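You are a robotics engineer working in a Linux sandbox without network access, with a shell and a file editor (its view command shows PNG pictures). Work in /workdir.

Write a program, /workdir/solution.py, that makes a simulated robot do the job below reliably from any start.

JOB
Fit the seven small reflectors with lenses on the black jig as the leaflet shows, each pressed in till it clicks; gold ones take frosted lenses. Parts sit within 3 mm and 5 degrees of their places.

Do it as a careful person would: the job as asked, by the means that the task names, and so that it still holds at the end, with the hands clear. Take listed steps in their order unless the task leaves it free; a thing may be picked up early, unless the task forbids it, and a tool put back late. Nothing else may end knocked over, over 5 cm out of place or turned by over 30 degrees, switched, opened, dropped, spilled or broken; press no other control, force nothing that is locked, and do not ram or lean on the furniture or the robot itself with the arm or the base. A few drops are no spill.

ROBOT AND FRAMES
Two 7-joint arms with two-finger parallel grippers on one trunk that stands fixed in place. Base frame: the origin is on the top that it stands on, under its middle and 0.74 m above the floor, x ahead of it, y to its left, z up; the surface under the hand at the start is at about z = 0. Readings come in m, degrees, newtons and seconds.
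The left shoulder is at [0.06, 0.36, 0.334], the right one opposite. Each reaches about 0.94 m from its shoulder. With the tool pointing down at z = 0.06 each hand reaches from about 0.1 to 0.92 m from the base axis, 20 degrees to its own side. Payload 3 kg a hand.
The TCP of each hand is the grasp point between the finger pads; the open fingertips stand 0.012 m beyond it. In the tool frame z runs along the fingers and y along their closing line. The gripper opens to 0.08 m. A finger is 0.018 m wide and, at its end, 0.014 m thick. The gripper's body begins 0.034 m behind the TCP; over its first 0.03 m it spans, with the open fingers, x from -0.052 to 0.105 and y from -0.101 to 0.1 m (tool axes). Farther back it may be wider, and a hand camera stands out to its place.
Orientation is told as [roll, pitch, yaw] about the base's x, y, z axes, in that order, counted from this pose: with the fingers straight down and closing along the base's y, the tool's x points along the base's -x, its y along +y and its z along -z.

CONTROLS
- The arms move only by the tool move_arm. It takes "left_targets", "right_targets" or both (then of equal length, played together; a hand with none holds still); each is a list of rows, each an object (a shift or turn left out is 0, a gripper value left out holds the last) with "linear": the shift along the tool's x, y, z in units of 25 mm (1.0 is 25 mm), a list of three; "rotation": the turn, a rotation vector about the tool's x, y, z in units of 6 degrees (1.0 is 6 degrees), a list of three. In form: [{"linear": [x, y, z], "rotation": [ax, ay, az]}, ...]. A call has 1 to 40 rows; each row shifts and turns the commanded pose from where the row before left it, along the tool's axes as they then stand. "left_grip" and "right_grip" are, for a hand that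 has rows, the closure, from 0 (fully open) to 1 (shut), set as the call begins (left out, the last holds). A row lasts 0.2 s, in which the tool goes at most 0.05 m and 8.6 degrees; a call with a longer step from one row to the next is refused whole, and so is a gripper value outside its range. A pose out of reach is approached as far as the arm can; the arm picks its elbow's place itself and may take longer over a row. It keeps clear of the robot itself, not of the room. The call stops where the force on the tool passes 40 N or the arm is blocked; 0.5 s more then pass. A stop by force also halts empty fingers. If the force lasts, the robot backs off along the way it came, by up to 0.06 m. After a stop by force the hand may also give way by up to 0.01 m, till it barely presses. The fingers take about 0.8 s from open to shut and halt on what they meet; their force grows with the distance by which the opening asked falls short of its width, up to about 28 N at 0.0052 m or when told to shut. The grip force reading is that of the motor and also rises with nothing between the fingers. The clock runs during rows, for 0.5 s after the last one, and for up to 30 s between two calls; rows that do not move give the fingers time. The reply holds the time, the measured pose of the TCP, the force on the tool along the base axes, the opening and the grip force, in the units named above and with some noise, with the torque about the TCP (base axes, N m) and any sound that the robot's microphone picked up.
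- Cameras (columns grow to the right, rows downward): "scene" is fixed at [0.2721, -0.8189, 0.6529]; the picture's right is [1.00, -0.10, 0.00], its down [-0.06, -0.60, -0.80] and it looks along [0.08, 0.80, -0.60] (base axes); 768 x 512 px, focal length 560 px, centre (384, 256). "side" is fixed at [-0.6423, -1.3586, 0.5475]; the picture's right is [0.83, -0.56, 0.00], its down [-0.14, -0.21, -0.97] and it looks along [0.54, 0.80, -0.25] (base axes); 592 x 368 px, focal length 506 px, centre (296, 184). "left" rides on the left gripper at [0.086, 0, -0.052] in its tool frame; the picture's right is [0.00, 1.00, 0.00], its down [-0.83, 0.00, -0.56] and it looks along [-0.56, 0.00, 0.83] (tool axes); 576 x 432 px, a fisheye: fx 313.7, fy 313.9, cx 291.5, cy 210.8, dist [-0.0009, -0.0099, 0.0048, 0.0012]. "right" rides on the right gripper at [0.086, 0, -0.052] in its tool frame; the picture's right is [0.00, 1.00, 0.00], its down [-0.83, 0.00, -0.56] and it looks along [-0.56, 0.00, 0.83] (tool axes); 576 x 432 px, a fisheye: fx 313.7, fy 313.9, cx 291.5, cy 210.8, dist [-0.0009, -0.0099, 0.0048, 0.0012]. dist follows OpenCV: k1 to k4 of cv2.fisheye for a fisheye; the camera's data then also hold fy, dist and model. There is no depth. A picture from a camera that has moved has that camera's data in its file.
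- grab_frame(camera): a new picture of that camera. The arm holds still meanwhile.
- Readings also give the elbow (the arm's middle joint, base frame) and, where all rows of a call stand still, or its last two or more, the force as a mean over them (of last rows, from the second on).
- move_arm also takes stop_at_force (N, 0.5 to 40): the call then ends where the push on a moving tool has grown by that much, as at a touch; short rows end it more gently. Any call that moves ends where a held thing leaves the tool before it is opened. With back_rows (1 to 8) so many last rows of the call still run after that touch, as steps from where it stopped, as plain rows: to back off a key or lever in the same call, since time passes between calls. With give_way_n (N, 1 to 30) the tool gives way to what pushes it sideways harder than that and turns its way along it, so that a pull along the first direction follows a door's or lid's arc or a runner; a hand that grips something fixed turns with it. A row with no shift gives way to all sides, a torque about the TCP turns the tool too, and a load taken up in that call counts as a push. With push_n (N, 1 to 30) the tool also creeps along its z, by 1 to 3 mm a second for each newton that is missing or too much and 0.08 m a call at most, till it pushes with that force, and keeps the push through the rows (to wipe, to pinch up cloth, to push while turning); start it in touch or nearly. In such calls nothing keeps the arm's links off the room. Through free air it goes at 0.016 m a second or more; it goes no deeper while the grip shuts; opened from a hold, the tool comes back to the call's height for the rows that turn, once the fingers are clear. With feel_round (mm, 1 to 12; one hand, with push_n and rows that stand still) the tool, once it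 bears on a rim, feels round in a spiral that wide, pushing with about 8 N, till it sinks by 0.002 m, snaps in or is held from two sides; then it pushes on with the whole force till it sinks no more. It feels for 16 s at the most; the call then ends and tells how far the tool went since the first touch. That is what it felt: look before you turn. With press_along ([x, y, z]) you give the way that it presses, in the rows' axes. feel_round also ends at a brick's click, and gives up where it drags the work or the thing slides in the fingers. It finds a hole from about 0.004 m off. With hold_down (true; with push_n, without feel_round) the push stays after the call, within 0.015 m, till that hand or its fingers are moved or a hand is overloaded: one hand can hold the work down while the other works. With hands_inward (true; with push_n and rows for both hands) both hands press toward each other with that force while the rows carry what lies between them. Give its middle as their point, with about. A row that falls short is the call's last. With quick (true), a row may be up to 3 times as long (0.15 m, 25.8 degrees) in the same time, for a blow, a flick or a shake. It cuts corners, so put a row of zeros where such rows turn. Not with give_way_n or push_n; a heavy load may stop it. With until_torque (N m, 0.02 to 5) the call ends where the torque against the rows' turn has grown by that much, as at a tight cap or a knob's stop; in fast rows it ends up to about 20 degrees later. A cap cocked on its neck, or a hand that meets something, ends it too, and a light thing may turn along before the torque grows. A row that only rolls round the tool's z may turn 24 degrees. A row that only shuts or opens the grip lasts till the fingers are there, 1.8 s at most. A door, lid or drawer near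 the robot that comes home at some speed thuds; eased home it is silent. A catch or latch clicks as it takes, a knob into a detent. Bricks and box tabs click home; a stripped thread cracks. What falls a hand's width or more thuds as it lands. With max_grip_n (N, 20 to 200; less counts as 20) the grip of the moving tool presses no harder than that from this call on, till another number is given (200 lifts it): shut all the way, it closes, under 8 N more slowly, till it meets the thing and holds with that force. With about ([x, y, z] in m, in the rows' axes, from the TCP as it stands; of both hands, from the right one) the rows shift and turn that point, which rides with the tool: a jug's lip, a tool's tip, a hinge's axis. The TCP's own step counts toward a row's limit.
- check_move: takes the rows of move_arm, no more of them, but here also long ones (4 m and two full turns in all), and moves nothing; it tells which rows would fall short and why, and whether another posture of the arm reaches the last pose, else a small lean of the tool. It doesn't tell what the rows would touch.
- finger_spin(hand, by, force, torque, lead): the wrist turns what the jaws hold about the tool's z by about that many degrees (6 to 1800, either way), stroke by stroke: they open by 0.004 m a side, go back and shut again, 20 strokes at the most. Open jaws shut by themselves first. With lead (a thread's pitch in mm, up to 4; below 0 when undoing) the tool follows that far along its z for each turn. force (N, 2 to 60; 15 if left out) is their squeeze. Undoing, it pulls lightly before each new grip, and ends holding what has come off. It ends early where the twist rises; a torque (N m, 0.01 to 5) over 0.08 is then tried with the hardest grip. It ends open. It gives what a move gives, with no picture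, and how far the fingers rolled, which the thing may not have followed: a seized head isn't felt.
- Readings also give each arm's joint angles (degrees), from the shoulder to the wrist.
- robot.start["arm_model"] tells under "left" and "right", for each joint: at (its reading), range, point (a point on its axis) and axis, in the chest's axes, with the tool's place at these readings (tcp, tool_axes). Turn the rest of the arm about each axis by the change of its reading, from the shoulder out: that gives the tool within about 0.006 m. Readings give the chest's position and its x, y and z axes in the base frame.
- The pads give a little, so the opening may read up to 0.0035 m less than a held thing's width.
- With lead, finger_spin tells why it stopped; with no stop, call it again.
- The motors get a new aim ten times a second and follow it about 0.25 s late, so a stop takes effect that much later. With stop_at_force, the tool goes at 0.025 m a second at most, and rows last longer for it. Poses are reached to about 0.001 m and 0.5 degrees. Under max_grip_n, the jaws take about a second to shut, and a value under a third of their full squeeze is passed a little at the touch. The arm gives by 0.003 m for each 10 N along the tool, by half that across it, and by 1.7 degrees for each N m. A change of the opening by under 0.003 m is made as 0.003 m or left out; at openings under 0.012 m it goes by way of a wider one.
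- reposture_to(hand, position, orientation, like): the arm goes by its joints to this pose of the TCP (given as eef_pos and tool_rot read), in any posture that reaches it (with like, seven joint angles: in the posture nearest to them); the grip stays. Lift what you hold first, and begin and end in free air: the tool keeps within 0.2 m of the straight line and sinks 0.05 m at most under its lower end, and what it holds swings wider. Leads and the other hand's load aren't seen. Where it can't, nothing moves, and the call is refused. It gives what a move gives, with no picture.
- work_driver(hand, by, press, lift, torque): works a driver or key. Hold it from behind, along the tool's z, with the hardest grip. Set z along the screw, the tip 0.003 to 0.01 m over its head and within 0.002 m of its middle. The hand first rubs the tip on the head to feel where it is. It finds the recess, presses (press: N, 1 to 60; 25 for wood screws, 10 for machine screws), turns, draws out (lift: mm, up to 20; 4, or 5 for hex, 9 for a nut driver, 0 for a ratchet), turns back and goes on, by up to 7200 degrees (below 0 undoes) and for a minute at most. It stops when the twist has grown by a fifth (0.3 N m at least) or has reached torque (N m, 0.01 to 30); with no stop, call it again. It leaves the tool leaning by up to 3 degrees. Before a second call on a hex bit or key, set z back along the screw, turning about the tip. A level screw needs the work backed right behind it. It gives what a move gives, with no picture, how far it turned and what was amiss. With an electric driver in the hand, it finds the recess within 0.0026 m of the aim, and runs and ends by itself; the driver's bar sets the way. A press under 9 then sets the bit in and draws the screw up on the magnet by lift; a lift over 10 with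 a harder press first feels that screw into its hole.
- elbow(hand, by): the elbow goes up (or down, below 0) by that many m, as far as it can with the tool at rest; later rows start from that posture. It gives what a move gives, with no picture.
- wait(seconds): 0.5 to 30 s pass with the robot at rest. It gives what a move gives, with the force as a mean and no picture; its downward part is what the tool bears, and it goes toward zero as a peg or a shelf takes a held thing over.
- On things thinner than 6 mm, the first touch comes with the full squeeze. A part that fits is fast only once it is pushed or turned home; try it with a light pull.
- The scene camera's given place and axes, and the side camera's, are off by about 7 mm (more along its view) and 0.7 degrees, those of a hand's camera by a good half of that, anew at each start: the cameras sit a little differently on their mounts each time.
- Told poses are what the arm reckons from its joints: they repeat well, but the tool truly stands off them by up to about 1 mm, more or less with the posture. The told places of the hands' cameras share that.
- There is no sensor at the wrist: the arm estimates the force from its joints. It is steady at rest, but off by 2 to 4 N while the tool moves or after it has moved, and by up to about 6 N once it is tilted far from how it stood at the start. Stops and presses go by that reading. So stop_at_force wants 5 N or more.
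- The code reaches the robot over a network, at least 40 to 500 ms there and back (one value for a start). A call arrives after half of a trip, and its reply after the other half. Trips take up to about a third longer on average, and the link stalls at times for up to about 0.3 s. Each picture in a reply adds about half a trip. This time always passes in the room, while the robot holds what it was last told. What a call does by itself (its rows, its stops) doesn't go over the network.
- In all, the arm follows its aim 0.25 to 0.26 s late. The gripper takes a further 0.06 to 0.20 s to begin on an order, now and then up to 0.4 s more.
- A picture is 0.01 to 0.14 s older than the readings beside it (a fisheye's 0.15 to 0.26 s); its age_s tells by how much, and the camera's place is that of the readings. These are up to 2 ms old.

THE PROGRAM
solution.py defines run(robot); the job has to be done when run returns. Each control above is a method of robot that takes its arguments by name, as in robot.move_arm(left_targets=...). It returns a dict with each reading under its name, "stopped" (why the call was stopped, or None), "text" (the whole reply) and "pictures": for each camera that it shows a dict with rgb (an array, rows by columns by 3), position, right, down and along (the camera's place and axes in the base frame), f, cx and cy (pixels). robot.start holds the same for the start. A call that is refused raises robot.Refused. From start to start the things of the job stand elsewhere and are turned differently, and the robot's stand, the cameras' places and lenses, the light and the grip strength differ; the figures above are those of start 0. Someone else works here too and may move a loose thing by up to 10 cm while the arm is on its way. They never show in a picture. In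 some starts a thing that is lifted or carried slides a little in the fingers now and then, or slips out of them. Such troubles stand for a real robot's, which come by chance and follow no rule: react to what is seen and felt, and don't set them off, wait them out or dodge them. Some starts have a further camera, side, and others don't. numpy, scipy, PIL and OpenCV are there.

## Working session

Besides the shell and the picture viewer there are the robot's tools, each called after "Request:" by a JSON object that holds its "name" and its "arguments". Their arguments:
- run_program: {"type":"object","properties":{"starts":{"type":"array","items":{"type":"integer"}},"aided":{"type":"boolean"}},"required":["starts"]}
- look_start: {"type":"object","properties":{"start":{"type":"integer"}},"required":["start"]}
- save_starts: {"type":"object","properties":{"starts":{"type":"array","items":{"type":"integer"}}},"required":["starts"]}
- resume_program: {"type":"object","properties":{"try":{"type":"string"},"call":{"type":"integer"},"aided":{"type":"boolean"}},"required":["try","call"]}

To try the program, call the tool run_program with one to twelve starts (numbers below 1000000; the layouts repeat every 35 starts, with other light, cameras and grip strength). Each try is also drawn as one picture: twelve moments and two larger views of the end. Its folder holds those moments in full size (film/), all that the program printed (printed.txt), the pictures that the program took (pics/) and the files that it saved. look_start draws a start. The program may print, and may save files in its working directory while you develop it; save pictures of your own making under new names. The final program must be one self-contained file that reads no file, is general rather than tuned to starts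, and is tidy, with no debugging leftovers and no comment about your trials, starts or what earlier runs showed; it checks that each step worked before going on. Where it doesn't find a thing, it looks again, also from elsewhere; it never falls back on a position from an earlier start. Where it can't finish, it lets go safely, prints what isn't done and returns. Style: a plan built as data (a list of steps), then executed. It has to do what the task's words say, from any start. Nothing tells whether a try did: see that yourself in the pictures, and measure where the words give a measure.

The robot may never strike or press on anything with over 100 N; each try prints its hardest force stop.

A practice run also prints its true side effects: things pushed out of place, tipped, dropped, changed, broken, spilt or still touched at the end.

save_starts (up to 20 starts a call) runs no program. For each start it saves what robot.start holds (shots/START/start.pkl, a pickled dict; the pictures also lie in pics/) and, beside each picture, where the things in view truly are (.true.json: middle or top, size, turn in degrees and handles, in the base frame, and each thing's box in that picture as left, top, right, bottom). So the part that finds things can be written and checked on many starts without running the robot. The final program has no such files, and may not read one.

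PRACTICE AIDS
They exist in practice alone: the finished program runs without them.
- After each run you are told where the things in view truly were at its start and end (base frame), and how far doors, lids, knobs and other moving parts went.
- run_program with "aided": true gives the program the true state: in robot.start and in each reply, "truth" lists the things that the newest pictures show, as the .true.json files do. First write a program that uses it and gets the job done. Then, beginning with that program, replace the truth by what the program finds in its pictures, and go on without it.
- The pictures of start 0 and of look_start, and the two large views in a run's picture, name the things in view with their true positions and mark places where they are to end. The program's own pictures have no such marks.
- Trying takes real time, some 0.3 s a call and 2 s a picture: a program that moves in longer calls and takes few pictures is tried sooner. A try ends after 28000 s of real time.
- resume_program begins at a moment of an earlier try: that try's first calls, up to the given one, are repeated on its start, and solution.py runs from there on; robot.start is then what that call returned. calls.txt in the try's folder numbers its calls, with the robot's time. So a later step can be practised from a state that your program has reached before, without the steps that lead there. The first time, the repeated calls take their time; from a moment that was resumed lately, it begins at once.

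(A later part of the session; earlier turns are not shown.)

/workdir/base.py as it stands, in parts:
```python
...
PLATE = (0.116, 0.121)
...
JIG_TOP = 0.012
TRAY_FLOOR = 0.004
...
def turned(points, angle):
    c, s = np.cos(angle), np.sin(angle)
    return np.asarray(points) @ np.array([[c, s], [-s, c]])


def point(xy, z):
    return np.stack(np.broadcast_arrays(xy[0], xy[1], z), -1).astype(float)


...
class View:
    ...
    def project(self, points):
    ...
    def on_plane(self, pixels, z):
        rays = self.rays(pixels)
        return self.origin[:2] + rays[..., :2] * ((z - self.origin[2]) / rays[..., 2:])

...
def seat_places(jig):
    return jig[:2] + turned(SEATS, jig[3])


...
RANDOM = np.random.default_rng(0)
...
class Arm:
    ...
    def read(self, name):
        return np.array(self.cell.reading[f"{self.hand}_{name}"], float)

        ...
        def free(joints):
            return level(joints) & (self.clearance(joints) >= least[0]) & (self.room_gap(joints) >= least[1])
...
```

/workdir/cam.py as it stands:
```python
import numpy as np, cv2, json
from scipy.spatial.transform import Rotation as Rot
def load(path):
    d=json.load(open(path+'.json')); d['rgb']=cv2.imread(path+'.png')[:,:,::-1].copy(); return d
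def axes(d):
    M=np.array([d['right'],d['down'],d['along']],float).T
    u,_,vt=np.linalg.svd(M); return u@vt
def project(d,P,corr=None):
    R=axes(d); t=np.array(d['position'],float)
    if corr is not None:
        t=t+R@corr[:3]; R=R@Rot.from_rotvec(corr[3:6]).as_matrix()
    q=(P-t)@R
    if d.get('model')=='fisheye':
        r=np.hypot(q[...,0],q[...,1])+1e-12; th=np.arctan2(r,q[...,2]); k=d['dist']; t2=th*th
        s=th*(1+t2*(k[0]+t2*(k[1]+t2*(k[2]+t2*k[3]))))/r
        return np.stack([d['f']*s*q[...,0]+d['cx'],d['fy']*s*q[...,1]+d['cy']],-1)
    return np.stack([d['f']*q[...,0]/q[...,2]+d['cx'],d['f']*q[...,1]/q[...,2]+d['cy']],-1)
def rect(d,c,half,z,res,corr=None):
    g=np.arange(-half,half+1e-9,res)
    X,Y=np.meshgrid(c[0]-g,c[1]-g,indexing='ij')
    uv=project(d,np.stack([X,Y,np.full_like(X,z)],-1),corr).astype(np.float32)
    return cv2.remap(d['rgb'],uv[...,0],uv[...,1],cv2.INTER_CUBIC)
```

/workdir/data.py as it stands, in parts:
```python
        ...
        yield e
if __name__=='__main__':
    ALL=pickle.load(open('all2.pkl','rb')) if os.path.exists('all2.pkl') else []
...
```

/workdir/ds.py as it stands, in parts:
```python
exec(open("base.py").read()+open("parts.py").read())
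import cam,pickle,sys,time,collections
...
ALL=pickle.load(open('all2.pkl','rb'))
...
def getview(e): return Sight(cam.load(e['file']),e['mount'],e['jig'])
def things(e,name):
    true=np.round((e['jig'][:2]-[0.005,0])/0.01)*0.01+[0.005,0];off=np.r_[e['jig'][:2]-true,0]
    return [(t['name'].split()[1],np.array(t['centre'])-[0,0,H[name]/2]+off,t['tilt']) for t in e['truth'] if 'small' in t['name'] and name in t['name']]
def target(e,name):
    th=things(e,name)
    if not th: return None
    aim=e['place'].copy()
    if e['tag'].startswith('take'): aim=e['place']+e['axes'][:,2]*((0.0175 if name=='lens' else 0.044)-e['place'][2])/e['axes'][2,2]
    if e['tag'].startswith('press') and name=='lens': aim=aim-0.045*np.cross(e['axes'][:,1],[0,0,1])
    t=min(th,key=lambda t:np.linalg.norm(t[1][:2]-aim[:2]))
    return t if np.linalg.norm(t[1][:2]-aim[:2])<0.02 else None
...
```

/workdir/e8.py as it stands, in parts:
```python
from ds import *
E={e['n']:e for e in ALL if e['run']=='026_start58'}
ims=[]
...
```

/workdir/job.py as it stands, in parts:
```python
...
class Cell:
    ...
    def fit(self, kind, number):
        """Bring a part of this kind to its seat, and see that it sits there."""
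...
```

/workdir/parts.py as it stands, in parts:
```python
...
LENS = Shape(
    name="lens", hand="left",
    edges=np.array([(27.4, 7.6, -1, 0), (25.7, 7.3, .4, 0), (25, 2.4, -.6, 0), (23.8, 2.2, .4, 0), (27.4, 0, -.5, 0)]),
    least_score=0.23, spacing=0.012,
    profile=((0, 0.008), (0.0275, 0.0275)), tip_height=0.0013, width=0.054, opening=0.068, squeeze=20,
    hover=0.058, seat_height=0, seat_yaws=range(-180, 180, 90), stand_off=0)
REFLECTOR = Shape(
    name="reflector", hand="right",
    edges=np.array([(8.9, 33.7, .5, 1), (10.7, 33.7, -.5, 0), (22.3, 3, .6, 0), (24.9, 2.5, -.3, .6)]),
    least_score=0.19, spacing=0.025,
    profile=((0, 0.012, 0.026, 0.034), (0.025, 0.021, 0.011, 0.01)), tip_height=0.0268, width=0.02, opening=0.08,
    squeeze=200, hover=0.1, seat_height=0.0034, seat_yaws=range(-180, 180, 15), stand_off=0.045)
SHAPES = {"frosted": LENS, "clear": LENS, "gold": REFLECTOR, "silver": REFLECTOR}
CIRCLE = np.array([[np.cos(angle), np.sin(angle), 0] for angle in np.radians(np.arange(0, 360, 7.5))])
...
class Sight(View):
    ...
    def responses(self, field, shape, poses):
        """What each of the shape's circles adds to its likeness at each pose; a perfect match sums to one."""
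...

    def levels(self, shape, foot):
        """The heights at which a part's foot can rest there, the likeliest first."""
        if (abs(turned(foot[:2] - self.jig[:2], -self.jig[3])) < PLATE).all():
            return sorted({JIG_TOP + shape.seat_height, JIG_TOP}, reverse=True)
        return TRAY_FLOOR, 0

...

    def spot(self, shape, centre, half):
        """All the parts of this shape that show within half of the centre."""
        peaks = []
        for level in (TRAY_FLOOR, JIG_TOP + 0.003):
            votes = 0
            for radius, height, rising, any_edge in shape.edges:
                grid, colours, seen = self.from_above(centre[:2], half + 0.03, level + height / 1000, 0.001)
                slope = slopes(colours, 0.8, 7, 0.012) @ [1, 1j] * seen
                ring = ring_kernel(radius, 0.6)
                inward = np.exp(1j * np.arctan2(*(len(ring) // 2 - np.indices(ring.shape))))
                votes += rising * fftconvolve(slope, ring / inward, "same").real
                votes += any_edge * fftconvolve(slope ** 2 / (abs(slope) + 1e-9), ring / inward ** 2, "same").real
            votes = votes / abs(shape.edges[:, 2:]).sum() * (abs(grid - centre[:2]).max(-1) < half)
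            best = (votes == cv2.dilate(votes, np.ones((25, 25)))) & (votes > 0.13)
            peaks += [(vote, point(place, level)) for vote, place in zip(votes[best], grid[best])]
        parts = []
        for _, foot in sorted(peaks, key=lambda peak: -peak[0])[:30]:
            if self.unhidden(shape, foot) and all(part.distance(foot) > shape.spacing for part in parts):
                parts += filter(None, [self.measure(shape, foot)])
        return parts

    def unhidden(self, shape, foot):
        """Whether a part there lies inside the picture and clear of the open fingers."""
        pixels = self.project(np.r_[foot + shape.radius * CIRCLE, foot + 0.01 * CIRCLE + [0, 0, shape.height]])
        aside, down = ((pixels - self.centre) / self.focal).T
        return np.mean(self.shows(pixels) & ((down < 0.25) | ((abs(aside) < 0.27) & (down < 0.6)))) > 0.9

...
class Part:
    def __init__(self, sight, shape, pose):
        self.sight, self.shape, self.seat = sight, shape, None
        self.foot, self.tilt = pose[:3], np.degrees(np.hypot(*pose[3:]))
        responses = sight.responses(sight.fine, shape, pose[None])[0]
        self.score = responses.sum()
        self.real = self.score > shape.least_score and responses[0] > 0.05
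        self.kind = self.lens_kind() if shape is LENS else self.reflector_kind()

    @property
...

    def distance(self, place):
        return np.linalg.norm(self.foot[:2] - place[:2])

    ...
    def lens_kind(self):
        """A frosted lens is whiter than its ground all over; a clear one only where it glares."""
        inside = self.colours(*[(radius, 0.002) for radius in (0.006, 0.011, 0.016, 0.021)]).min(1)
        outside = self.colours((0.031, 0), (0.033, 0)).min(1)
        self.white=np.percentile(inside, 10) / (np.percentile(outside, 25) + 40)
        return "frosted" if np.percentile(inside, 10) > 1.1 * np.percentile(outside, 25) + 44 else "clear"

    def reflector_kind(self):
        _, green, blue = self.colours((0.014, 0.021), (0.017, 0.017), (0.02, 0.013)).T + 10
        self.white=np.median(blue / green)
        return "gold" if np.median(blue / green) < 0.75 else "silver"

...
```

View /workdir/v/a.png

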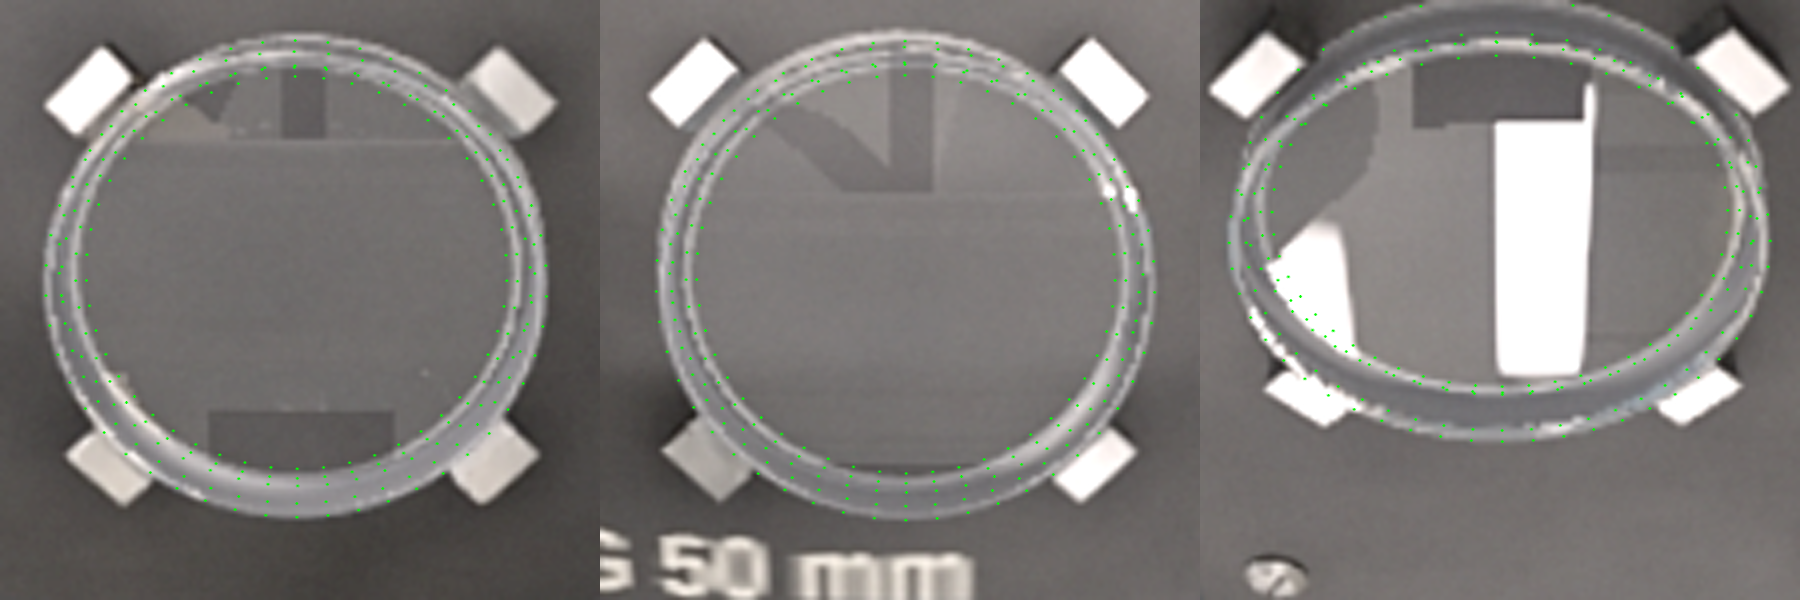

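```bash
cd /workdir && cat > e9.py <<'EOF'
"""scores of lens fits on seats: empty vs occupied"""
from ds import *
from multiprocessing import Pool
def one(e):
    if e['tag'].startswith('look_from<cal') and e['n']%2: return []
    v=getview(e);out=[]
    L=things(e,'lens');R=things(e,'reflector')
    for k,s in enumerate(seat_places(e['jig'])):
        s=point(s,JIG_TOP)
        if not v.unhidden(LENS,s): continue
        if any(np.linalg.norm(t[1][:2]-s[:2])<0.06 for t in R): continue
        near=[t for t in L if np.linalg.norm(t[1][:2]-s[:2])<0.06]
        if len(near)>1 or (near and near[0][1][2]>0.0135): continue
        d=np.linalg.norm(v.origin-s)
        if d>0.3: continue
        mid=v.project(s+[0,0,0.004])
        flat=v.fit(LENS,s);free=v.fit(LENS,flat.foot+[0,0,0.003],ground=JIG_TOP)
        out.append((e['run'],e['n'],k,near[0][0] if near else 'empty',d,flat.score,free.score,free.tilt,free.foot[2]-JIG_TOP,flat.distance(s),free.distance(s),e['tag'][:3]))
    return out
R=sum(Pool(2).map(one,ALL[::2],8),[])
pickle.dump(R,open('v/e9.pkl','wb'))
for kind in('empty','clear','frosted'):
  for lo,hi in((0,.14),(.14,.2),(.2,.3)):
    r=np.array([x[4:11] for x in R if x[3]==kind and lo<x[4]<=hi])
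    print(kind,hi,len(r),'flat',np.percentile(r[:,1],[0,1,5,50,95,99,100]).round(2),'free',np.percentile(r[:,2],[0,1,5,50,95,99,100]).round(2),'tilt',np.percentile(r[:,3],[50,99]).round(1),'z',(np.percentile(r[:,4],[50,99])*1000).round(1),'d',(np.percentile(r[:,5],[50,99])*1000).round(1))
EOF
time OMP_NUM_THREADS=1 python e9.py
```

```text
empty 0.14 150 flat [0.06 0.07 0.09 0.12 0.16 0.18 0.19] free [0.07 0.09 0.13 0.18 0.3  0.33 0.34] tilt [ 3.  13.4] z [4.2 8.9] d [0.5 7. ]
empty 0.2 184 flat [0.03 0.05 0.07 0.14 0.19 0.21 0.23] free [0.04 0.07 0.11 0.2  0.27 0.29 0.32] tilt [ 6.2 14.8] z [ 5. 11.] d [3.  5.2]
empty 0.3 186 flat [0.03 0.03 0.05 0.15 0.28 0.29 0.29] free [0.11 0.11 0.12 0.19 0.28 0.3  0.3 ] tilt [ 6.4 14.1] z [ 4.8 10.9] d [2.2 5.4]
clear 0.14 32 flat [0.26 0.27 0.31 0.43 0.49 0.52 0.53] free [0.29 0.3  0.35 0.46 0.54 0.56 0.56] tilt [0.7 3.1] z [1.2 2.1] d [0.5 1.3]
clear 0.2 181 flat [0.18 0.22 0.27 0.37 0.46 0.5  0.52] free [0.14 0.22 0.34 0.41 0.5  0.51 0.54] tilt [1.2 5.7] z [1.7 3.4] d [0.6 1.5]
clear 0.3 122 flat [0.08 0.1  0.16 0.35 0.43 0.45 0.47] free [0.08 0.12 0.15 0.37 0.45 0.47 0.48] tilt [0.6 8.5] z [1.8 5. ] d [0.7 1.6]
frosted 0.14 90 flat [0.32 0.34 0.35 0.45 0.49 0.51 0.51] free [0.19 0.2  0.25 0.45 0.5  0.51 0.51] tilt [ 0.9 13.5] z [0.8 7. ] d [0.6 1.7]
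frosted 0.2 137 flat [0.23 0.27 0.31 0.41 0.47 0.49 0.5 ] free [0.15 0.2  0.31 0.41 0.47 0.49 0.5 ] tilt [0.8 8.4] z [0.8 5. ] d [0.7 2.2]
frosted 0.3 38 flat [0.27 0.27 0.31 0.35 0.41 0.41 0.41] free [0.18 0.21 0.28 0.35 0.41 0.41 0.41] tilt [ 1.4 10.8] z [2.  5.3] d [0.6 1.5]
real	1m24.236s
user	1m55.203s
sys	0m3.713s
```

```bash
cd /workdir && cat > e10.py <<'EOF'
"""mean edge maps (radius x height) of parts at their true places"""
from ds import *
from multiprocessing import Pool
GR={'lens':(np.arange(20,31,.25),np.arange(-3,12,.5)),'reflector':(np.arange(6,30,.4),np.arange(-4,38,1.))}
def emap(v,name,foot):
    rs,zs=GR[name]
    edges=np.array([(r,z,1,0) for z in zs for r in rs]);n=len(edges)
    pose=np.r_[foot,0,0][None]
    a=v.responses(v.fine,LENS._replace(edges=edges),pose)[0]*n
    b=v.responses(v.fine,LENS._replace(edges=edges[:,[0,1,3,2]]),pose)[0]*n
    return np.stack([a,b]).reshape(2,len(zs),len(rs)).astype(np.float32)
def one(e):
    v=getview(e);out=[]
    L=things(e,'lens');R=things(e,'reflector')
    for shape,T in((LENS,L),(REFLECTOR,R)):
        for kind,foot,tilt in T:
            if tilt>1 or foot[2]>0.0155 or not v.unhidden(shape,foot) or np.linalg.norm(v.origin-foot)>0.26: continue
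            onjig=foot[2]>0.008
            if shape is LENS and any(np.linalg.norm(t[1][:2]-foot[:2])<0.06 for t in R): continue
            foot=point(foot,(0.012 if shape is LENS else 0.0142) if onjig else 0.004)
            p=v.fit(shape,foot)
            if p.distance(foot)<0.0015: foot=point((foot+p.foot)/2,foot[2]) if shape is REFLECTOR else p.foot
            out.append((shape.name,kind,onjig,e['run'],e['n'],np.linalg.norm(v.origin-foot),foot,emap(v,shape.name,foot)))
    return out
if __name__=='__main__':
    R=sum(Pool(2).map(one,[e for e in ALL if e['run']!='026_start58' or e['n']<60][::2],8),[])
    pickle.dump(R,open('v/e10.pkl','wb'))
    rows=[]
    for name,kinds in(('lens',('clear','frosted')),('reflector',('gold','silver'))):
        rs,zs=GR[name];cols=[]
        for kind in kinds:
            for onjig in(False,True):
                m=np.array([x[-1] for x in R if x[1]==kind and x[2]==onjig]);print(kind,onjig,len(m));m=m.mean(0)
                ims=[]
                for k in(0,1):
                    im=cv2.applyColorMap(np.clip(128+m[k][::-1]*230,0,255).astype(np.uint8),cv2.COLORMAP_JET)
                    im=cv2.resize(im,(360,260),interpolation=cv2.INTER_NEAREST);cv2.putText(im,f'{kind} jig={onjig} {k}',(2,12),0,.45,(0,0,0));ims.append(im)
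                    a=abs(m[k]) if k==0 else m[k]
                    pk=np.argwhere((a==cv2.dilate(a,np.ones((5,5))))&(a>0.15))
                    print('  ',k,sorted([(round(float(rs[j]),1),float(zs[i]),round(float(m[k][i,j]),2)) for i,j in pk],key=lambda t:-abs(t[2]))[:7])
                cols.append(np.vstack(ims))
        rows.append(np.hstack(cols))
    cv2.imwrite('v/a.png',np.vstack(rows))
EOF
time OMP_NUM_THREADS=1 python e10.py
```

```text
multiprocessing.pool.RemoteTraceback: 
"""
Traceback (most recent call last):
  File "/workdir/e10.py", line 23, in one
    out.append((shape.name,kind,onjig,e['run'],e['n'],np.linalg.norm(v.origin-foot),foot,emap(v,shape.name,foot)))
                                                                                         ~~~~^^^^^^^^^^^^^^^^^^^
  File "/workdir/e10.py", line 9, in emap
    a=v.responses(v.fine,LENS._replace(edges=edges),pose)[0]*n
      ~~~~~~~~~~~^^^^^^^^^^^^^^^^^^^^^^^^^^^^^^^^^^^^^^^^
  File "<string>", line 532, in responses
cv2.error: OpenCV(4.12.0) /io/opencv/modules/imgproc/src/imgwarp.cpp:1713: error: (-215:Assertion failed) dst.cols < SHRT_MAX && dst.rows < SHRT_MAX && src.cols < SHRT_MAX && src.rows < SHRT_MAX in function 'remap'

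"""

The above exception was the direct cause of the following exception:

Traceback (most recent call last):
  File "/workdir/e10.py", line 26, in <module>
    R=sum(Pool(2).map(one,[e for e in ALL if e['run']!='026_start58' or e['n']<60][::2],8),[])
          ~~~~~~~~~~~^^^^^^^^^^^^^^^^^^^^^^^^^^^^^^^^^^^^^^^^^^^^^^^^^^^^^^^^^^^^^^^^^^^^^
cv2.error: OpenCV(4.12.0) /io/opencv/modules/imgproc/src/imgwarp.cpp:1713: error: (-215:Assertion failed) dst.cols < SHRT_MAX && dst.rows < SHRT_MAX && src.cols < SHRT_MAX && src.rows < SHRT_MAX in function 'remap'


real	0m5.765s
user	0m7.366s
sys	0m1.031s
```

View /workdir/v/a.png

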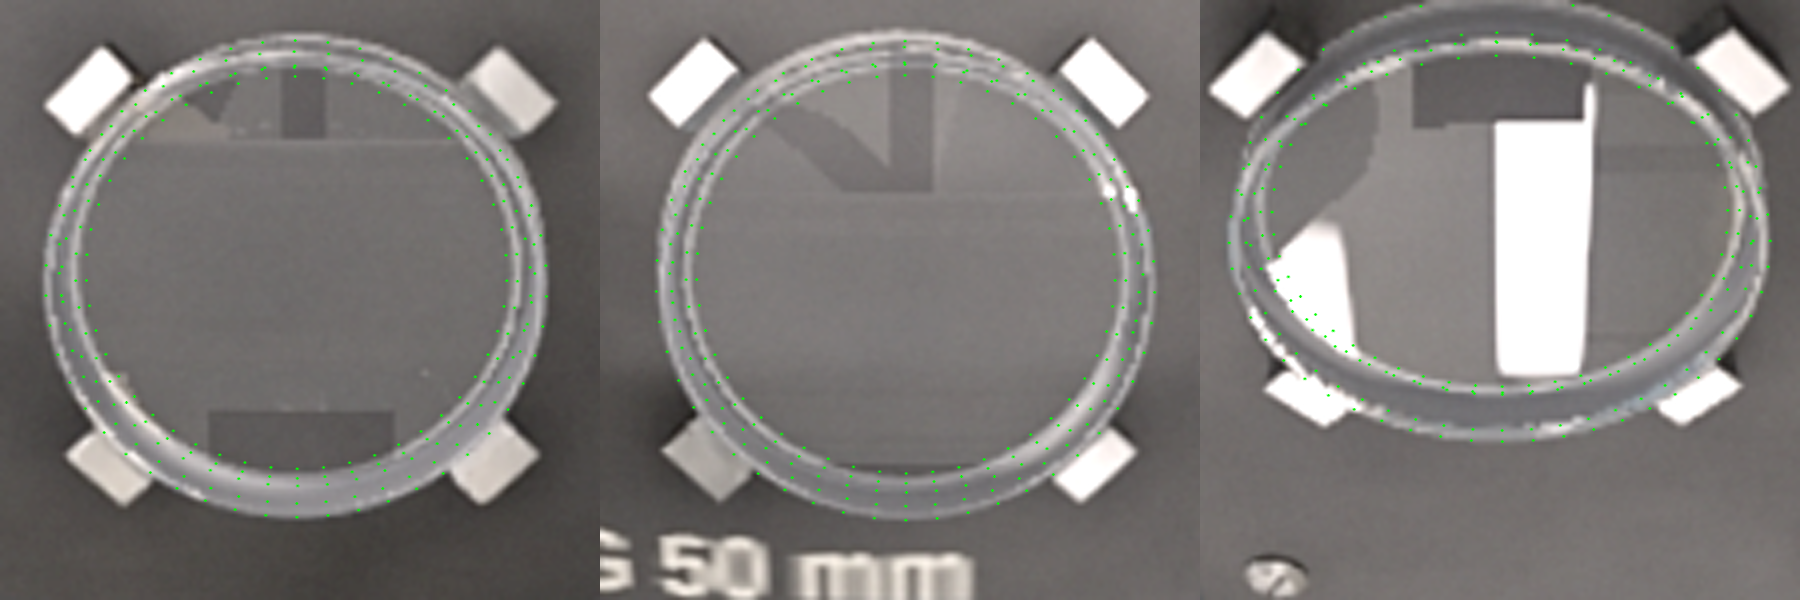

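```bash
cd /workdir && python - <<'EOF'
s=open('e10.py').read()
i=s.index("    edges=np.array(");j=s.index("def one(")
s=s[:i]+'''    pts=foot+CIRCLE[None,None]*rs[None,:,None,None]/1000+np.array([0,0,1])*zs[:,None,None,None]/1000
    pixels=v.project(pts).astype(np.float32)
    t=np.roll(pixels,1,2)-np.roll(pixels,-1,2);t/=np.linalg.norm(t,axis=-1,keepdims=True)+1e-9
    s=cv2.remap(v.fine,pixels.reshape(len(zs),-1,2),None,cv2.INTER_LINEAR).reshape(pixels.shape)
    o=s[...,0]*t[...,1]-s[...,1]*t[...,0]
    return np.stack([o.mean(2),(abs(o)-abs((s*t).sum(-1))).mean(2)]).astype(np.float32)
'''+s[j:]
open('e10.py','w').write(s)
EOF
time OMP_NUM_THREADS=1 python e10.py
```

```text
clear False 131
   0 [(27.2, 7.5, -0.74), (24.2, 1.5, 0.51), (25.5, 2.0, -0.49), (26.0, 7.5, 0.36), (27.2, 0.0, -0.26)]
   1 [(27.5, 7.5, 0.68), (24.2, 1.5, 0.53), (25.5, 2.0, 0.46), (26.5, -1.0, 0.37)]
clear True 297
   0 [(27.5, 7.5, -0.49), (24.0, 2.0, 0.48), (25.5, 2.5, -0.37), (28.0, -0.5, -0.34), (25.8, 7.5, 0.34)]
   1 [(24.2, 1.5, 0.49), (27.5, 7.5, 0.46), (27.8, -0.5, 0.37), (25.5, 2.5, 0.36), (28.0, 4.0, 0.33), (25.8, 7.5, 0.3)]
frosted False 51
   0 [(27.5, 7.5, -0.75), (27.5, 0.5, -0.47), (25.2, 2.5, -0.38), (26.5, -2.0, -0.33)]
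   1 [(27.5, 7.5, 0.7), (27.0, -0.5, 0.48), (25.0, 2.5, 0.37)]
frosted True 222
   0 [(27.5, 7.5, -0.67), (25.0, 2.5, -0.51), (27.5, 0.0, -0.43)]
   1 [(27.5, 7.5, 0.62), (25.0, 2.5, 0.47), (27.2, -0.5, 0.43)]
gold False 74
   0 [(8.8, 34.0, 0.73), (22.4, 3.0, 0.49), (9.6, 24.0, 0.36), (25.2, 4.0, -0.35), (10.8, 33.0, -0.3), (29.6, 5.0, 0.27), (16.0, 3.0, -0.19)]
   1 [(8.8, 34.0, 0.67), (21.6, 7.0, 0.4), (22.4, 3.0, 0.38), (25.2, 4.0, 0.36), (9.6, 25.0, 0.3), (29.6, 4.0, 0.16)]
gold True 239
   0 [(27.6, 5.0, -0.52), (24.8, 4.0, 0.36), (8.8, 34.0, 0.36), (23.2, 3.0, 0.33), (8.8, 28.0, -0.3), (22.0, 7.0, 0.27), (10.8, 27.0, 0.24)]
   1 [(27.6, 5.0, 0.49), (8.8, 34.0, 0.46), (24.8, 4.0, 0.34), (24.4, -2.0, 0.29), (9.6, 25.0, 0.27), (21.6, 8.0, 0.22), (15.2, 12.0, 0.15)]
silver False 162
   0 [(8.8, 34.0, 0.74), (25.2, 4.0, -0.49), (22.0, 6.0, 0.43), (22.8, 3.0, 0.42), (10.8, 33.0, -0.34), (9.6, 24.0, 0.33), (29.6, 6.0, 0.2)]
   1 [(8.8, 34.0, 0.69), (25.2, 4.0, 0.47), (21.6, 7.0, 0.37), (11.2, 28.0, 0.28)]
silver True 94
   0 [(8.8, 34.0, 0.64), (27.6, 5.0, -0.45), (22.0, 6.0, 0.29), (10.8, 27.0, 0.27), (10.8, 33.0, -0.23), (17.2, 8.0, -0.21), (16.0, 1.0, -0.16)]
   1 [(8.8, 34.0, 0.59), (27.6, 5.0, 0.43), (23.6, -1.0, 0.23), (23.6, 3.0, 0.23), (24.8, -3.0, 0.22), (10.8, 27.0, 0.22), (21.6, 7.0, 0.21)]
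real	0m34.449s
user	0m52.207s
sys	0m4.618s
```

View /workdir/v/a.png

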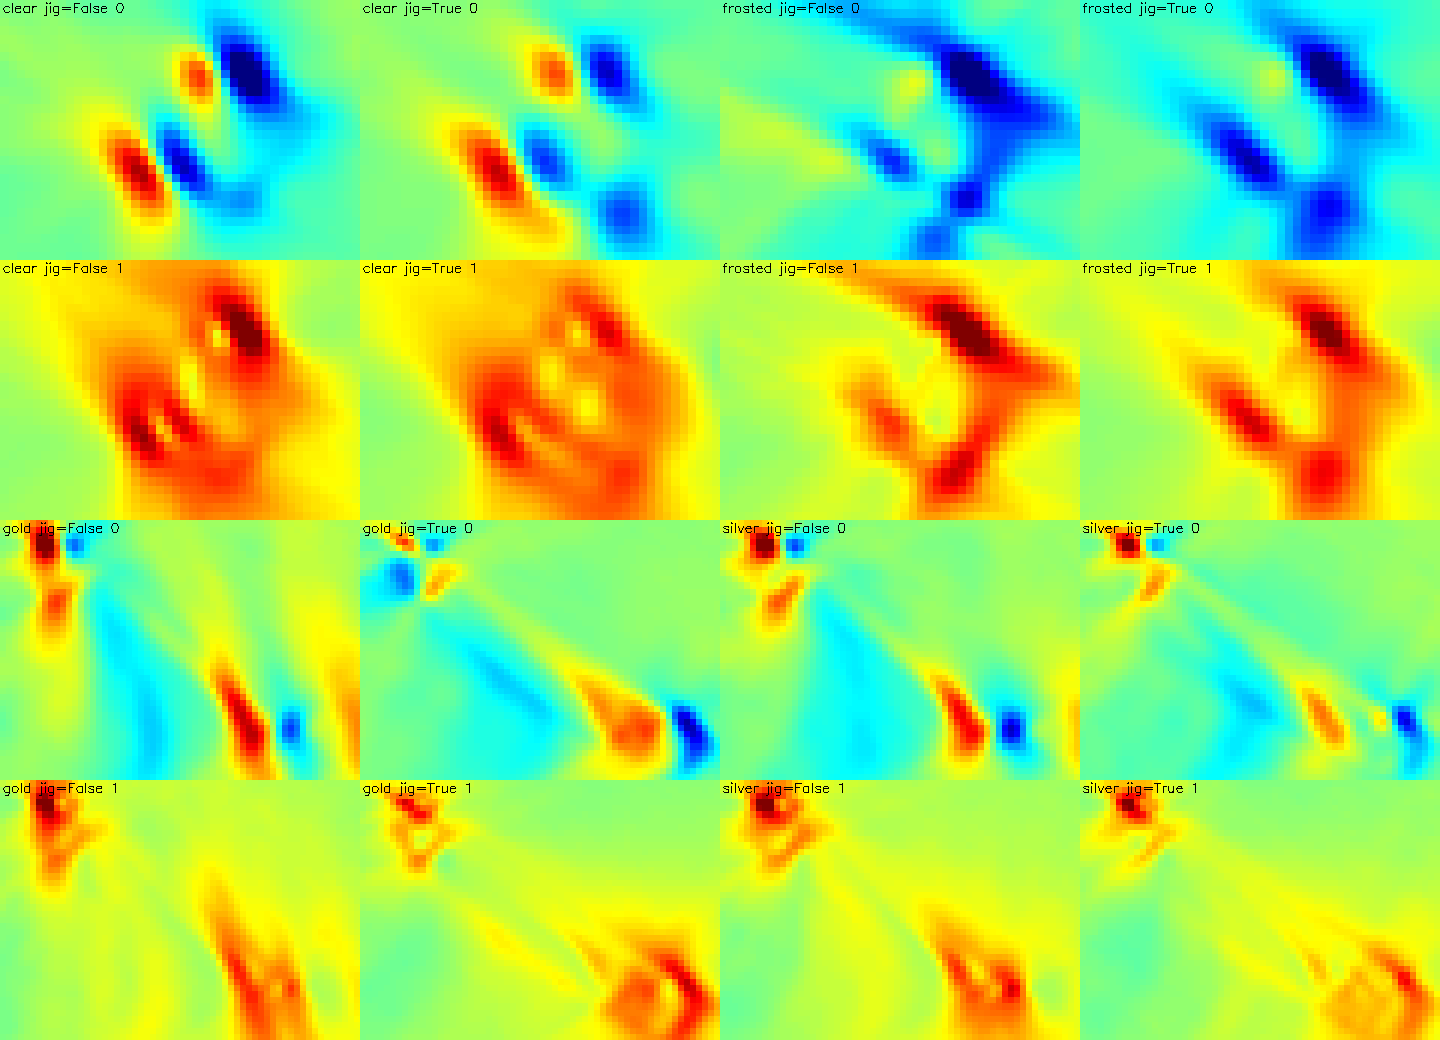

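```bash
cd /workdir && cat > e11.py <<'EOF'
from ds import *
from multiprocessing import Pool
L2=LENS._replace(edges=np.array([(27.45,7.5,-1,0),(25.8,7.5,.45,0),(25.35,2.3,-.65,0),(24.1,1.8,.5,0),(27.6,0,-.5,0)]))
RING=LENS._replace(edges=np.array([(26.2,0,1,0),(27.8,0,-1,0)]))
def one(e):
    if e['tag'].startswith('look_from<cal') and e['n']%2: return []
    v=getview(e);out=[]
    L=things(e,'lens');R=things(e,'reflector')
    for k,s in enumerate(seat_places(e['jig'])):
        s=point(s,JIG_TOP)
        if not v.unhidden(LENS,s): continue
        if any(np.linalg.norm(t[1][:2]-s[:2])<0.06 for t in R): continue
        near=[t for t in L if np.linalg.norm(t[1][:2]-s[:2])<0.06]
        if len(near)>1 or (near and near[0][1][2]>0.0135): continue
        d=np.linalg.norm(v.origin-s)
        if d>0.3: continue
        flat=v.fit(L2,s);free=v.fit(L2,flat.foot+[0,0,0.003],ground=JIG_TOP);ring=v.fit(RING,s)
        out.append((e['run'],e['n'],k,near[0][0] if near else 'empty',d,flat.score,free.score,free.tilt,free.foot[2]-JIG_TOP,flat.distance(s),ring.score,e['tag'][:3],flat.real,free.real))
    return out
R=sum(Pool(2).map(one,[e for e in ALL if e['run']!='026_start58' or e['n']<60][1::2],8),[])
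pickle.dump(R,open('v/e9.pkl','wb'))
P=lambda x,q=[0,1,5,50,95,99,100]:np.percentile(x,q).round(2)
for kind in('empty','clear','frosted'):
  for lo,hi in((0,.14),(.14,.2),(.2,.3)):
    r=np.array([x[4:11]+x[12:] for x in R if x[3]==kind and lo<x[4]<=hi])
    print(kind,hi,len(r),'flat',P(r[:,1]),'free',P(r[:,2]),'ring',P(r[:,6]),'tilt',P(r[:,3],[50,99]),'z',P(r[:,4]*1000,[50,99]),'real',r[:,7:].mean(0))
EOF
time OMP_NUM_THREADS=1 python e11.py
```

```text
empty 0.14 113 flat [0.09 0.09 0.1  0.15 0.19 0.19 0.2 ] free [0.08 0.1  0.18 0.22 0.33 0.36 0.36] ring [0.63 0.66 0.69 0.77 0.82 0.83 0.83] tilt [3.05 9.83] z [3.97 8.26] real [0.    0.009]
empty 0.2 115 flat [0.05 0.09 0.1  0.13 0.17 0.18 0.21] free [0.09 0.1  0.14 0.21 0.31 0.33 0.33] ring [0.33 0.55 0.63 0.73 0.78 0.79 0.8 ] tilt [ 3.92 13.07] z [ 6.48 13.37] real [0.    0.061]
empty 0.3 113 flat [0.07 0.07 0.08 0.14 0.25 0.27 0.27] free [0.09 0.12 0.13 0.22 0.29 0.31 0.32] ring [0.48 0.51 0.55 0.65 0.73 0.75 0.75] tilt [ 4.72 15.91] z [ 6.68 12.26] real [0.159 0.319]
clear 0.14 37 flat [0.39 0.39 0.4  0.47 0.54 0.56 0.56] free [0.23 0.23 0.25 0.46 0.55 0.57 0.57] ring [0.18 0.19 0.2  0.3  0.43 0.47 0.48] tilt [1.02 9.71] z [0.83 6.03] real [1.    0.973]
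clear 0.2 152 flat [0.2  0.3  0.36 0.43 0.49 0.52 0.55] free [0.15 0.31 0.37 0.43 0.5  0.53 0.56] ring [0.15 0.16 0.18 0.3  0.42 0.46 0.46] tilt [1.2  3.95] z [1.08 2.22] real [0.993 0.993]
clear 0.3 105 flat [0.12 0.15 0.19 0.39 0.46 0.47 0.48] free [0.14 0.16 0.2  0.4  0.46 0.47 0.47] ring [0.12 0.13 0.16 0.32 0.44 0.48 0.49] tilt [0.49 5.23] z [0.98 5.21] real [0.933 0.924]
frosted 0.14 104 flat [0.32 0.34 0.35 0.42 0.46 0.48 0.49] free [0.02 0.17 0.23 0.39 0.46 0.48 0.48] ring [0.09 0.1  0.12 0.18 0.29 0.35 0.36] tilt [ 1.14 11.32] z [0.79 6.95] real [1.    0.952]
frosted 0.2 108 flat [0.26 0.26 0.29 0.38 0.44 0.44 0.45] free [0.14 0.14 0.23 0.38 0.43 0.44 0.45] ring [0.09 0.14 0.16 0.2  0.3  0.33 0.34] tilt [1.31 9.57] z [0.92 6.03] real [1.    0.935]
frosted 0.3 14 flat [0.22 0.23 0.26 0.33 0.37 0.37 0.37] free [0.16 0.17 0.2  0.34 0.37 0.38 0.38] ring [0.04 0.06 0.13 0.21 0.28 0.28 0.29] tilt [ 1.32 10.73] z [1.06 7.44] real [0.929 0.857]
real	1m4.925s
user	1m39.679s
sys	0m3.278s
```

```bash
cd /workdir && python - <<'EOF'
p=open('parts.py').read()
p=p.replace('''    edges=np.array([(27.4, 7.6, -1, 0), (25.7, 7.3, .4, 0), (25, 2.4, -.6, 0), (23.8, 2.2, .4, 0), (27.4, 0, -.5, 0)]),''',
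'''    edges=np.array([(27.5, 7.5, -1, 0), (25.8, 7.5, .4, 0), (25.3, 2.3, -.6, 0), (24.1, 1.8, .4, 0), (27.6, 0, -.5, 0)]),''')
p=p.replace('''SHAPES = {''','''IN_LENS = REFLECTOR._replace(edges=np.array([(8.8, 34, .4, .8), (10.8, 27, .3, 0), (22.4, 5, .4, 0), (27.6, 5, -1, 0)]))
BARE_RING = LENS._replace(edges=np.array([(26.2, 0, 1, 0), (27.8, 0, -1, 0)]), least_score=0.52)
SHAPES = {''')
old=p[p.index("    def levels(self"):p.index("    def spot(self")]
p=p.replace(old,'''    def rests(self, shape, foot):
        """The heights at which a part's foot can rest there, and how it then looks; the likeliest first."""
        if (abs(turned(foot[:2] - self.jig[:2], -self.jig[3])) > PLATE).any():
            return (TRAY_FLOOR, shape), (0, shape)
        return ((JIG_TOP + 0.003, IN_LENS),) * (shape is REFLECTOR) + ((JIG_TOP, shape),)

    def measure(self, shape, foot):
        """The part that shows near this place, taken as lying flat unless it plainly does not; or None."""
        middle, rests = self.project(foot + [0, 0, shape.height / 2]), self.rests(shape, foot)
        likeliest, ground = rests[0][0], rests[-1][0]
        flat = max((self.fit(looks, point(self.on_plane(middle, z + shape.height / 2), z)) for z, looks in rests),
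                   key=lambda part: part.score + 0.02 * (part.foot[2] > likeliest - 0.001))
        free = self.fit(shape, flat.foot + [0, 0, 0.003], ground)
        part = flat
        if free.real and free.score > flat.score + 0.04:
            part = free if free.tilt > 6 or free.foot[2] > likeliest + 0.004 else flat
        elif not flat.real:
            return None
        seat = min(seat_places(self.jig), key=part.distance)
        if part.distance(seat) < 0.015 and part.score < 0.38 and self.fit(BARE_RING, point(seat, JIG_TOP)).real:
            return None
        return part

''')
p=p.replace('''        self.sight, self.shape, self.seat = sight, shape, None
''','''        self.sight, self.seat = sight, None
''')
p=p.replace('''        self.kind = self.lens_kind() if shape is LENS else self.reflector_kind()
''','''        self.kind = self.lens_kind() if shape.name == LENS.name else self.reflector_kind()
        self.shape = SHAPES[self.kind]
''')
p=p.replace('''    def distance(self, place):
''','''    def sits(self, kind, seat):
        return self.kind == kind and self.distance(seat) < 0.003 and self.tilt < 4 and self.foot[2] < seat[2] + 0.002

    def distance(self, place):
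''')
open('parts.py','w').write(p)
EOF
cat > e12.py <<'EOF'
"""measure() on the looks that matter"""
from ds import *
from multiprocessing import Pool
exec(open(sys.argv[1]).read() if len(sys.argv)>1 else '')
def rec(tag,v,shape,t,start):
    p=v.measure(shape,start)
    if p is None: return (tag,t[0]),np.full(6,np.nan)
    return (tag,t[0]),np.r_[(p.foot-t[1])*1000,p.tilt-t[2],p.score,p.kind!=t[0]]
def one(e):
    tag=e['tag'];v=getview(e);out=[]
    if e['run']=='026_start58' and e['n']>60: return []
    R=things(e,'reflector');L=things(e,'lens')
    jit=lambda t:t[1]+np.r_[RANDOM.normal(0,0.0007,2),0]
    if tag.startswith('go_to_part'):
        shape=LENS if e['hand']=='left' else REFLECTOR
        aim=e['place']+e['axes'][:,2]*((0.0175 if shape is LENS else 0.044)-e['place'][2])/e['axes'][2,2]
        t=min(things(e,shape.name),key=lambda t:np.linalg.norm(t[1][:2]-aim[:2]),default=None)
        if t and np.linalg.norm(t[1][:2]-aim[:2])<0.012: out.append(rec('take',v,shape,t,jit(t)))
    elif tag.startswith('lay_lens') and e['held'] is None:
        t=target(e,'lens')
        if t and t[1][2]<0.014: out.append(rec('laid',v,LENS,t,jit(t)))
    elif tag.startswith('press_in') and e['held'] is not None:
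        t=target(e,'lens')
        if t: out.append(rec('before',v,LENS,t,jit(t)))
    elif tag.startswith('press_in'):
        t=min(R,key=lambda t:np.linalg.norm(t[1][:2]-e['place'][:2]));out.append(rec('pressed',v,REFLECTOR,t,jit(t)))
        for t in L:
            if all(np.linalg.norm(t[1][:2]-r[1][:2])>0.04 for r in R) and t[1][2]>0.008 and v.unhidden(REFLECTOR,t[1]): out.append(rec('ghost',v,REFLECTOR,t,jit(t)))
    elif tag.startswith('look_from<inspect'):
        for t in R:
            if v.unhidden(REFLECTOR,t[1]) and t[1][2]>0.008: out.append(rec('inspect',v,REFLECTOR,t,jit(t)))
    return out
G=collections.defaultdict(list)
for k,r in sum(Pool(2).map(one,ALL,8),[]): G[k].append(r)
for k in sorted(G):
    r=np.array(G[k]);n=len(r);r=r[np.isfinite(r[:,0])];h=np.hypot(*r[:,:2].T)
    if len(r): print(k,len(r),n,'xy rms %.2f max %.1f >2: %d| z %.1f..%.1f askew %d | score %s | wrong kind %d'%(np.sqrt((h**2).mean()),h.max(),(h>2).sum(),r[:,2].min(),r[:,2].max(),((abs(r[:,3])>4)|(abs(r[:,2])>3)).sum(),np.percentile(r[:,4],[0,5,50,100]).round(2),r[:,5].sum()))
    else: print(k,0,n)
EOF
time OMP_NUM_THREADS=1 python e12.py
```

```text
('before', 'clear') 94 94 xy rms 0.56 max 1.3 >2: 0| z -0.0..-0.0 askew 0 | score [0.33 0.34 0.42 0.51] | wrong kind 0
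('before', 'frosted') 72 72 xy rms 0.51 max 1.0 >2: 0| z -0.0..-0.0 askew 0 | score [0.31 0.34 0.38 0.46] | wrong kind 0
('ghost', 'clear') 39 156 xy rms 4.21 max 7.3 >2: 29| z -0.0..13.3 askew 38 | score [0.16 0.17 0.25 0.29] | wrong kind 39
('ghost', 'frosted') 1 16 xy rms 1.30 max 1.3 >2: 0| z 3.0..3.0 askew 1 | score [0.15 0.15 0.15 0.15] | wrong kind 1
('inspect', 'gold') 128 153 xy rms 0.67 max 1.4 >2: 0| z 1.0..1.0 askew 0 | score [0.34 0.36 0.39 0.44] | wrong kind 0
('inspect', 'silver') 204 204 xy rms 0.69 max 1.5 >2: 0| z 1.0..1.0 askew 0 | score [0.47 0.5  0.56 0.62] | wrong kind 0
('laid', 'clear') 80 80 xy rms 0.63 max 1.6 >2: 0| z -0.0..-0.0 askew 0 | score [0.3  0.35 0.42 0.57] | wrong kind 0
('laid', 'frosted') 60 60 xy rms 0.56 max 1.2 >2: 0| z -0.0..-0.0 askew 0 | score [0.35 0.4  0.45 0.51] | wrong kind 0
('pressed', 'gold') 54 57 xy rms 0.70 max 1.5 >2: 0| z 1.0..1.0 askew 0 | score [0.35 0.36 0.42 0.48] | wrong kind 0
('pressed', 'silver') 76 76 xy rms 0.92 max 3.1 >2: 1| z 1.0..5.8 askew 4 | score [0.39 0.41 0.48 0.59] | wrong kind 0
('take', 'clear') 82 82 xy rms 0.68 max 1.6 >2: 0| z -0.0..0.0 askew 0 | score [0.45 0.47 0.55 0.62] | wrong kind 0
('take', 'frosted') 60 60 xy rms 0.63 max 1.3 >2: 0| z 0.0..0.0 askew 0 | score [0.33 0.35 0.44 0.5 ] | wrong kind 0
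('take', 'gold') 59 59 xy rms 0.58 max 1.6 >2: 0| z -4.0..0.0 askew 1 | score [0.31 0.38 0.51 0.59] | wrong kind 0
('take', 'silver') 80 80 xy rms 0.62 max 1.7 >2: 0| z 0.0..0.0 askew 0 | score [0.33 0.38 0.56 0.65] | wrong kind 0
real	1m25.067s
user	2m26.358s
sys	0m8.028s
```

```bash
cd /workdir && cat > e13.py <<'EOF'
from ds import *
from multiprocessing import Pool
T={'old':REFLECTOR.edges,
 'a':np.array([(8.8,34,.5,1),(10.8,33.5,-.4,0),(9.6,24,.4,0),(22.4,3.5,.6,0),(25.2,4,-.5,.4)]),
 'b':np.array([(8.8,34,.6,.8),(10.8,33.5,-.4,0),(22.4,3.5,.6,0),(25.2,4,-.5,.5)]),
 'c':np.array([(8.8,34,.6,.8),(10.8,33.5,-.4,0),(9.6,24,.3,0),(22.6,3,.5,0),(21.8,6.5,.3,0),(25.1,3.5,-.5,.5)])}
def one(e):
    if e['hand']!='right' or not e['tag'].startswith(('go_to','look_from<search')): return []
    v=getview(e);out=[]
    aim=e['place']+e['axes'][:,2]*(0.044-e['place'][2])/e['axes'][2,2]
    for t in things(e,'reflector'):
        if t[1][2]>0.006 or not v.unhidden(REFLECTOR,t[1]): continue
        near=e['tag'][0]=='g' and np.linalg.norm(t[1][:2]-aim[:2])<0.012
        if e['tag'][0]=='g' and not near: continue
        mid=v.project(t[1]+[0,0,0.017])
        for k,ed in T.items():
            S=REFLECTOR._replace(edges=ed)
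            f=[v.fit(S,point(v.on_plane(mid,z+0.017),z)) for z in(0.004,0,0.008)]
            out.append(((k,near),np.r_[(f[0].foot-t[1])[:2]@e['axes'][:2,1],(f[0].foot-t[1])[:2]@np.cross(e['axes'][:,1],[0,0,1])[:2],f[0].score,f[0].score-f[1].score,f[0].score-f[2].score]))
    return out
G=collections.defaultdict(list)
for k,r in sum(Pool(2).map(one,ALL,8),[]): G[k].append(r)
P=lambda x,q=[0,1,5,50]:np.percentile(x,q).round(2)
for k in sorted(G):
    r=np.array(G[k]);print(k,len(r),'err mean',r[:,:2].mean(0)*1000,'sd',r[:,:2].std(0)*1000,'score',P(r[:,2]),'vs low',P(r[:,3]),'vs high',P(r[:,4]))
EOF
time OMP_NUM_THREADS=1 python e13.py
```

```text
('a', False) 219 err mean [-0.086 -0.092] sd [0.423 0.415] score [0.31 0.35 0.39 0.49] vs low [-0.02 -0.02 -0.01  0.01] vs high [-0.01 -0.01 -0.    0.01]
('a', np.True_) 150 err mean [-0.063 -0.143] sd [0.43  0.362] score [0.32 0.38 0.4  0.52] vs low [-0.04 -0.03 -0.01  0.05] vs high [-0.03 -0.01  0.    0.07]
('b', False) 219 err mean [-0.081 -0.089] sd [0.426 0.427] score [0.31 0.34 0.38 0.5 ] vs low [-0.02 -0.01 -0.01  0.01] vs high [-0.01 -0.01 -0.01  0.01]
('b', np.True_) 150 err mean [-0.061 -0.099] sd [0.43  0.394] score [0.34 0.38 0.4  0.54] vs low [-0.03 -0.03 -0.    0.05] vs high [-0.03 -0.    0.01  0.08]
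('c', False) 219 err mean [-0.08  -0.092] sd [0.423 0.419] score [0.31 0.33 0.37 0.48] vs low [-0.02 -0.02 -0.01  0.01] vs high [-0.02 -0.01 -0.01  0.01]
('c', np.True_) 150 err mean [-0.052 -0.133] sd [0.431 0.363] score [0.34 0.39 0.4  0.53] vs low [-0.04 -0.04  0.    0.05] vs high [-0.04 -0.02  0.01  0.07]
('old', False) 219 err mean [-0.092 -0.118] sd [0.427 0.402] score [0.31 0.34 0.38 0.45] vs low [-0.02 -0.01 -0.01  0.01] vs high [-0.02 -0.02 -0.01  0.  ]
('old', np.True_) 150 err mean [-0.055 -0.032] sd [0.437 0.426] score [0.31 0.34 0.38 0.54] vs low [-0.02 -0.01  0.02  0.06] vs high [-0.1  -0.08 -0.06  0.04]
real	1m0.995s
user	1m54.346s
sys	0m1.123s
```

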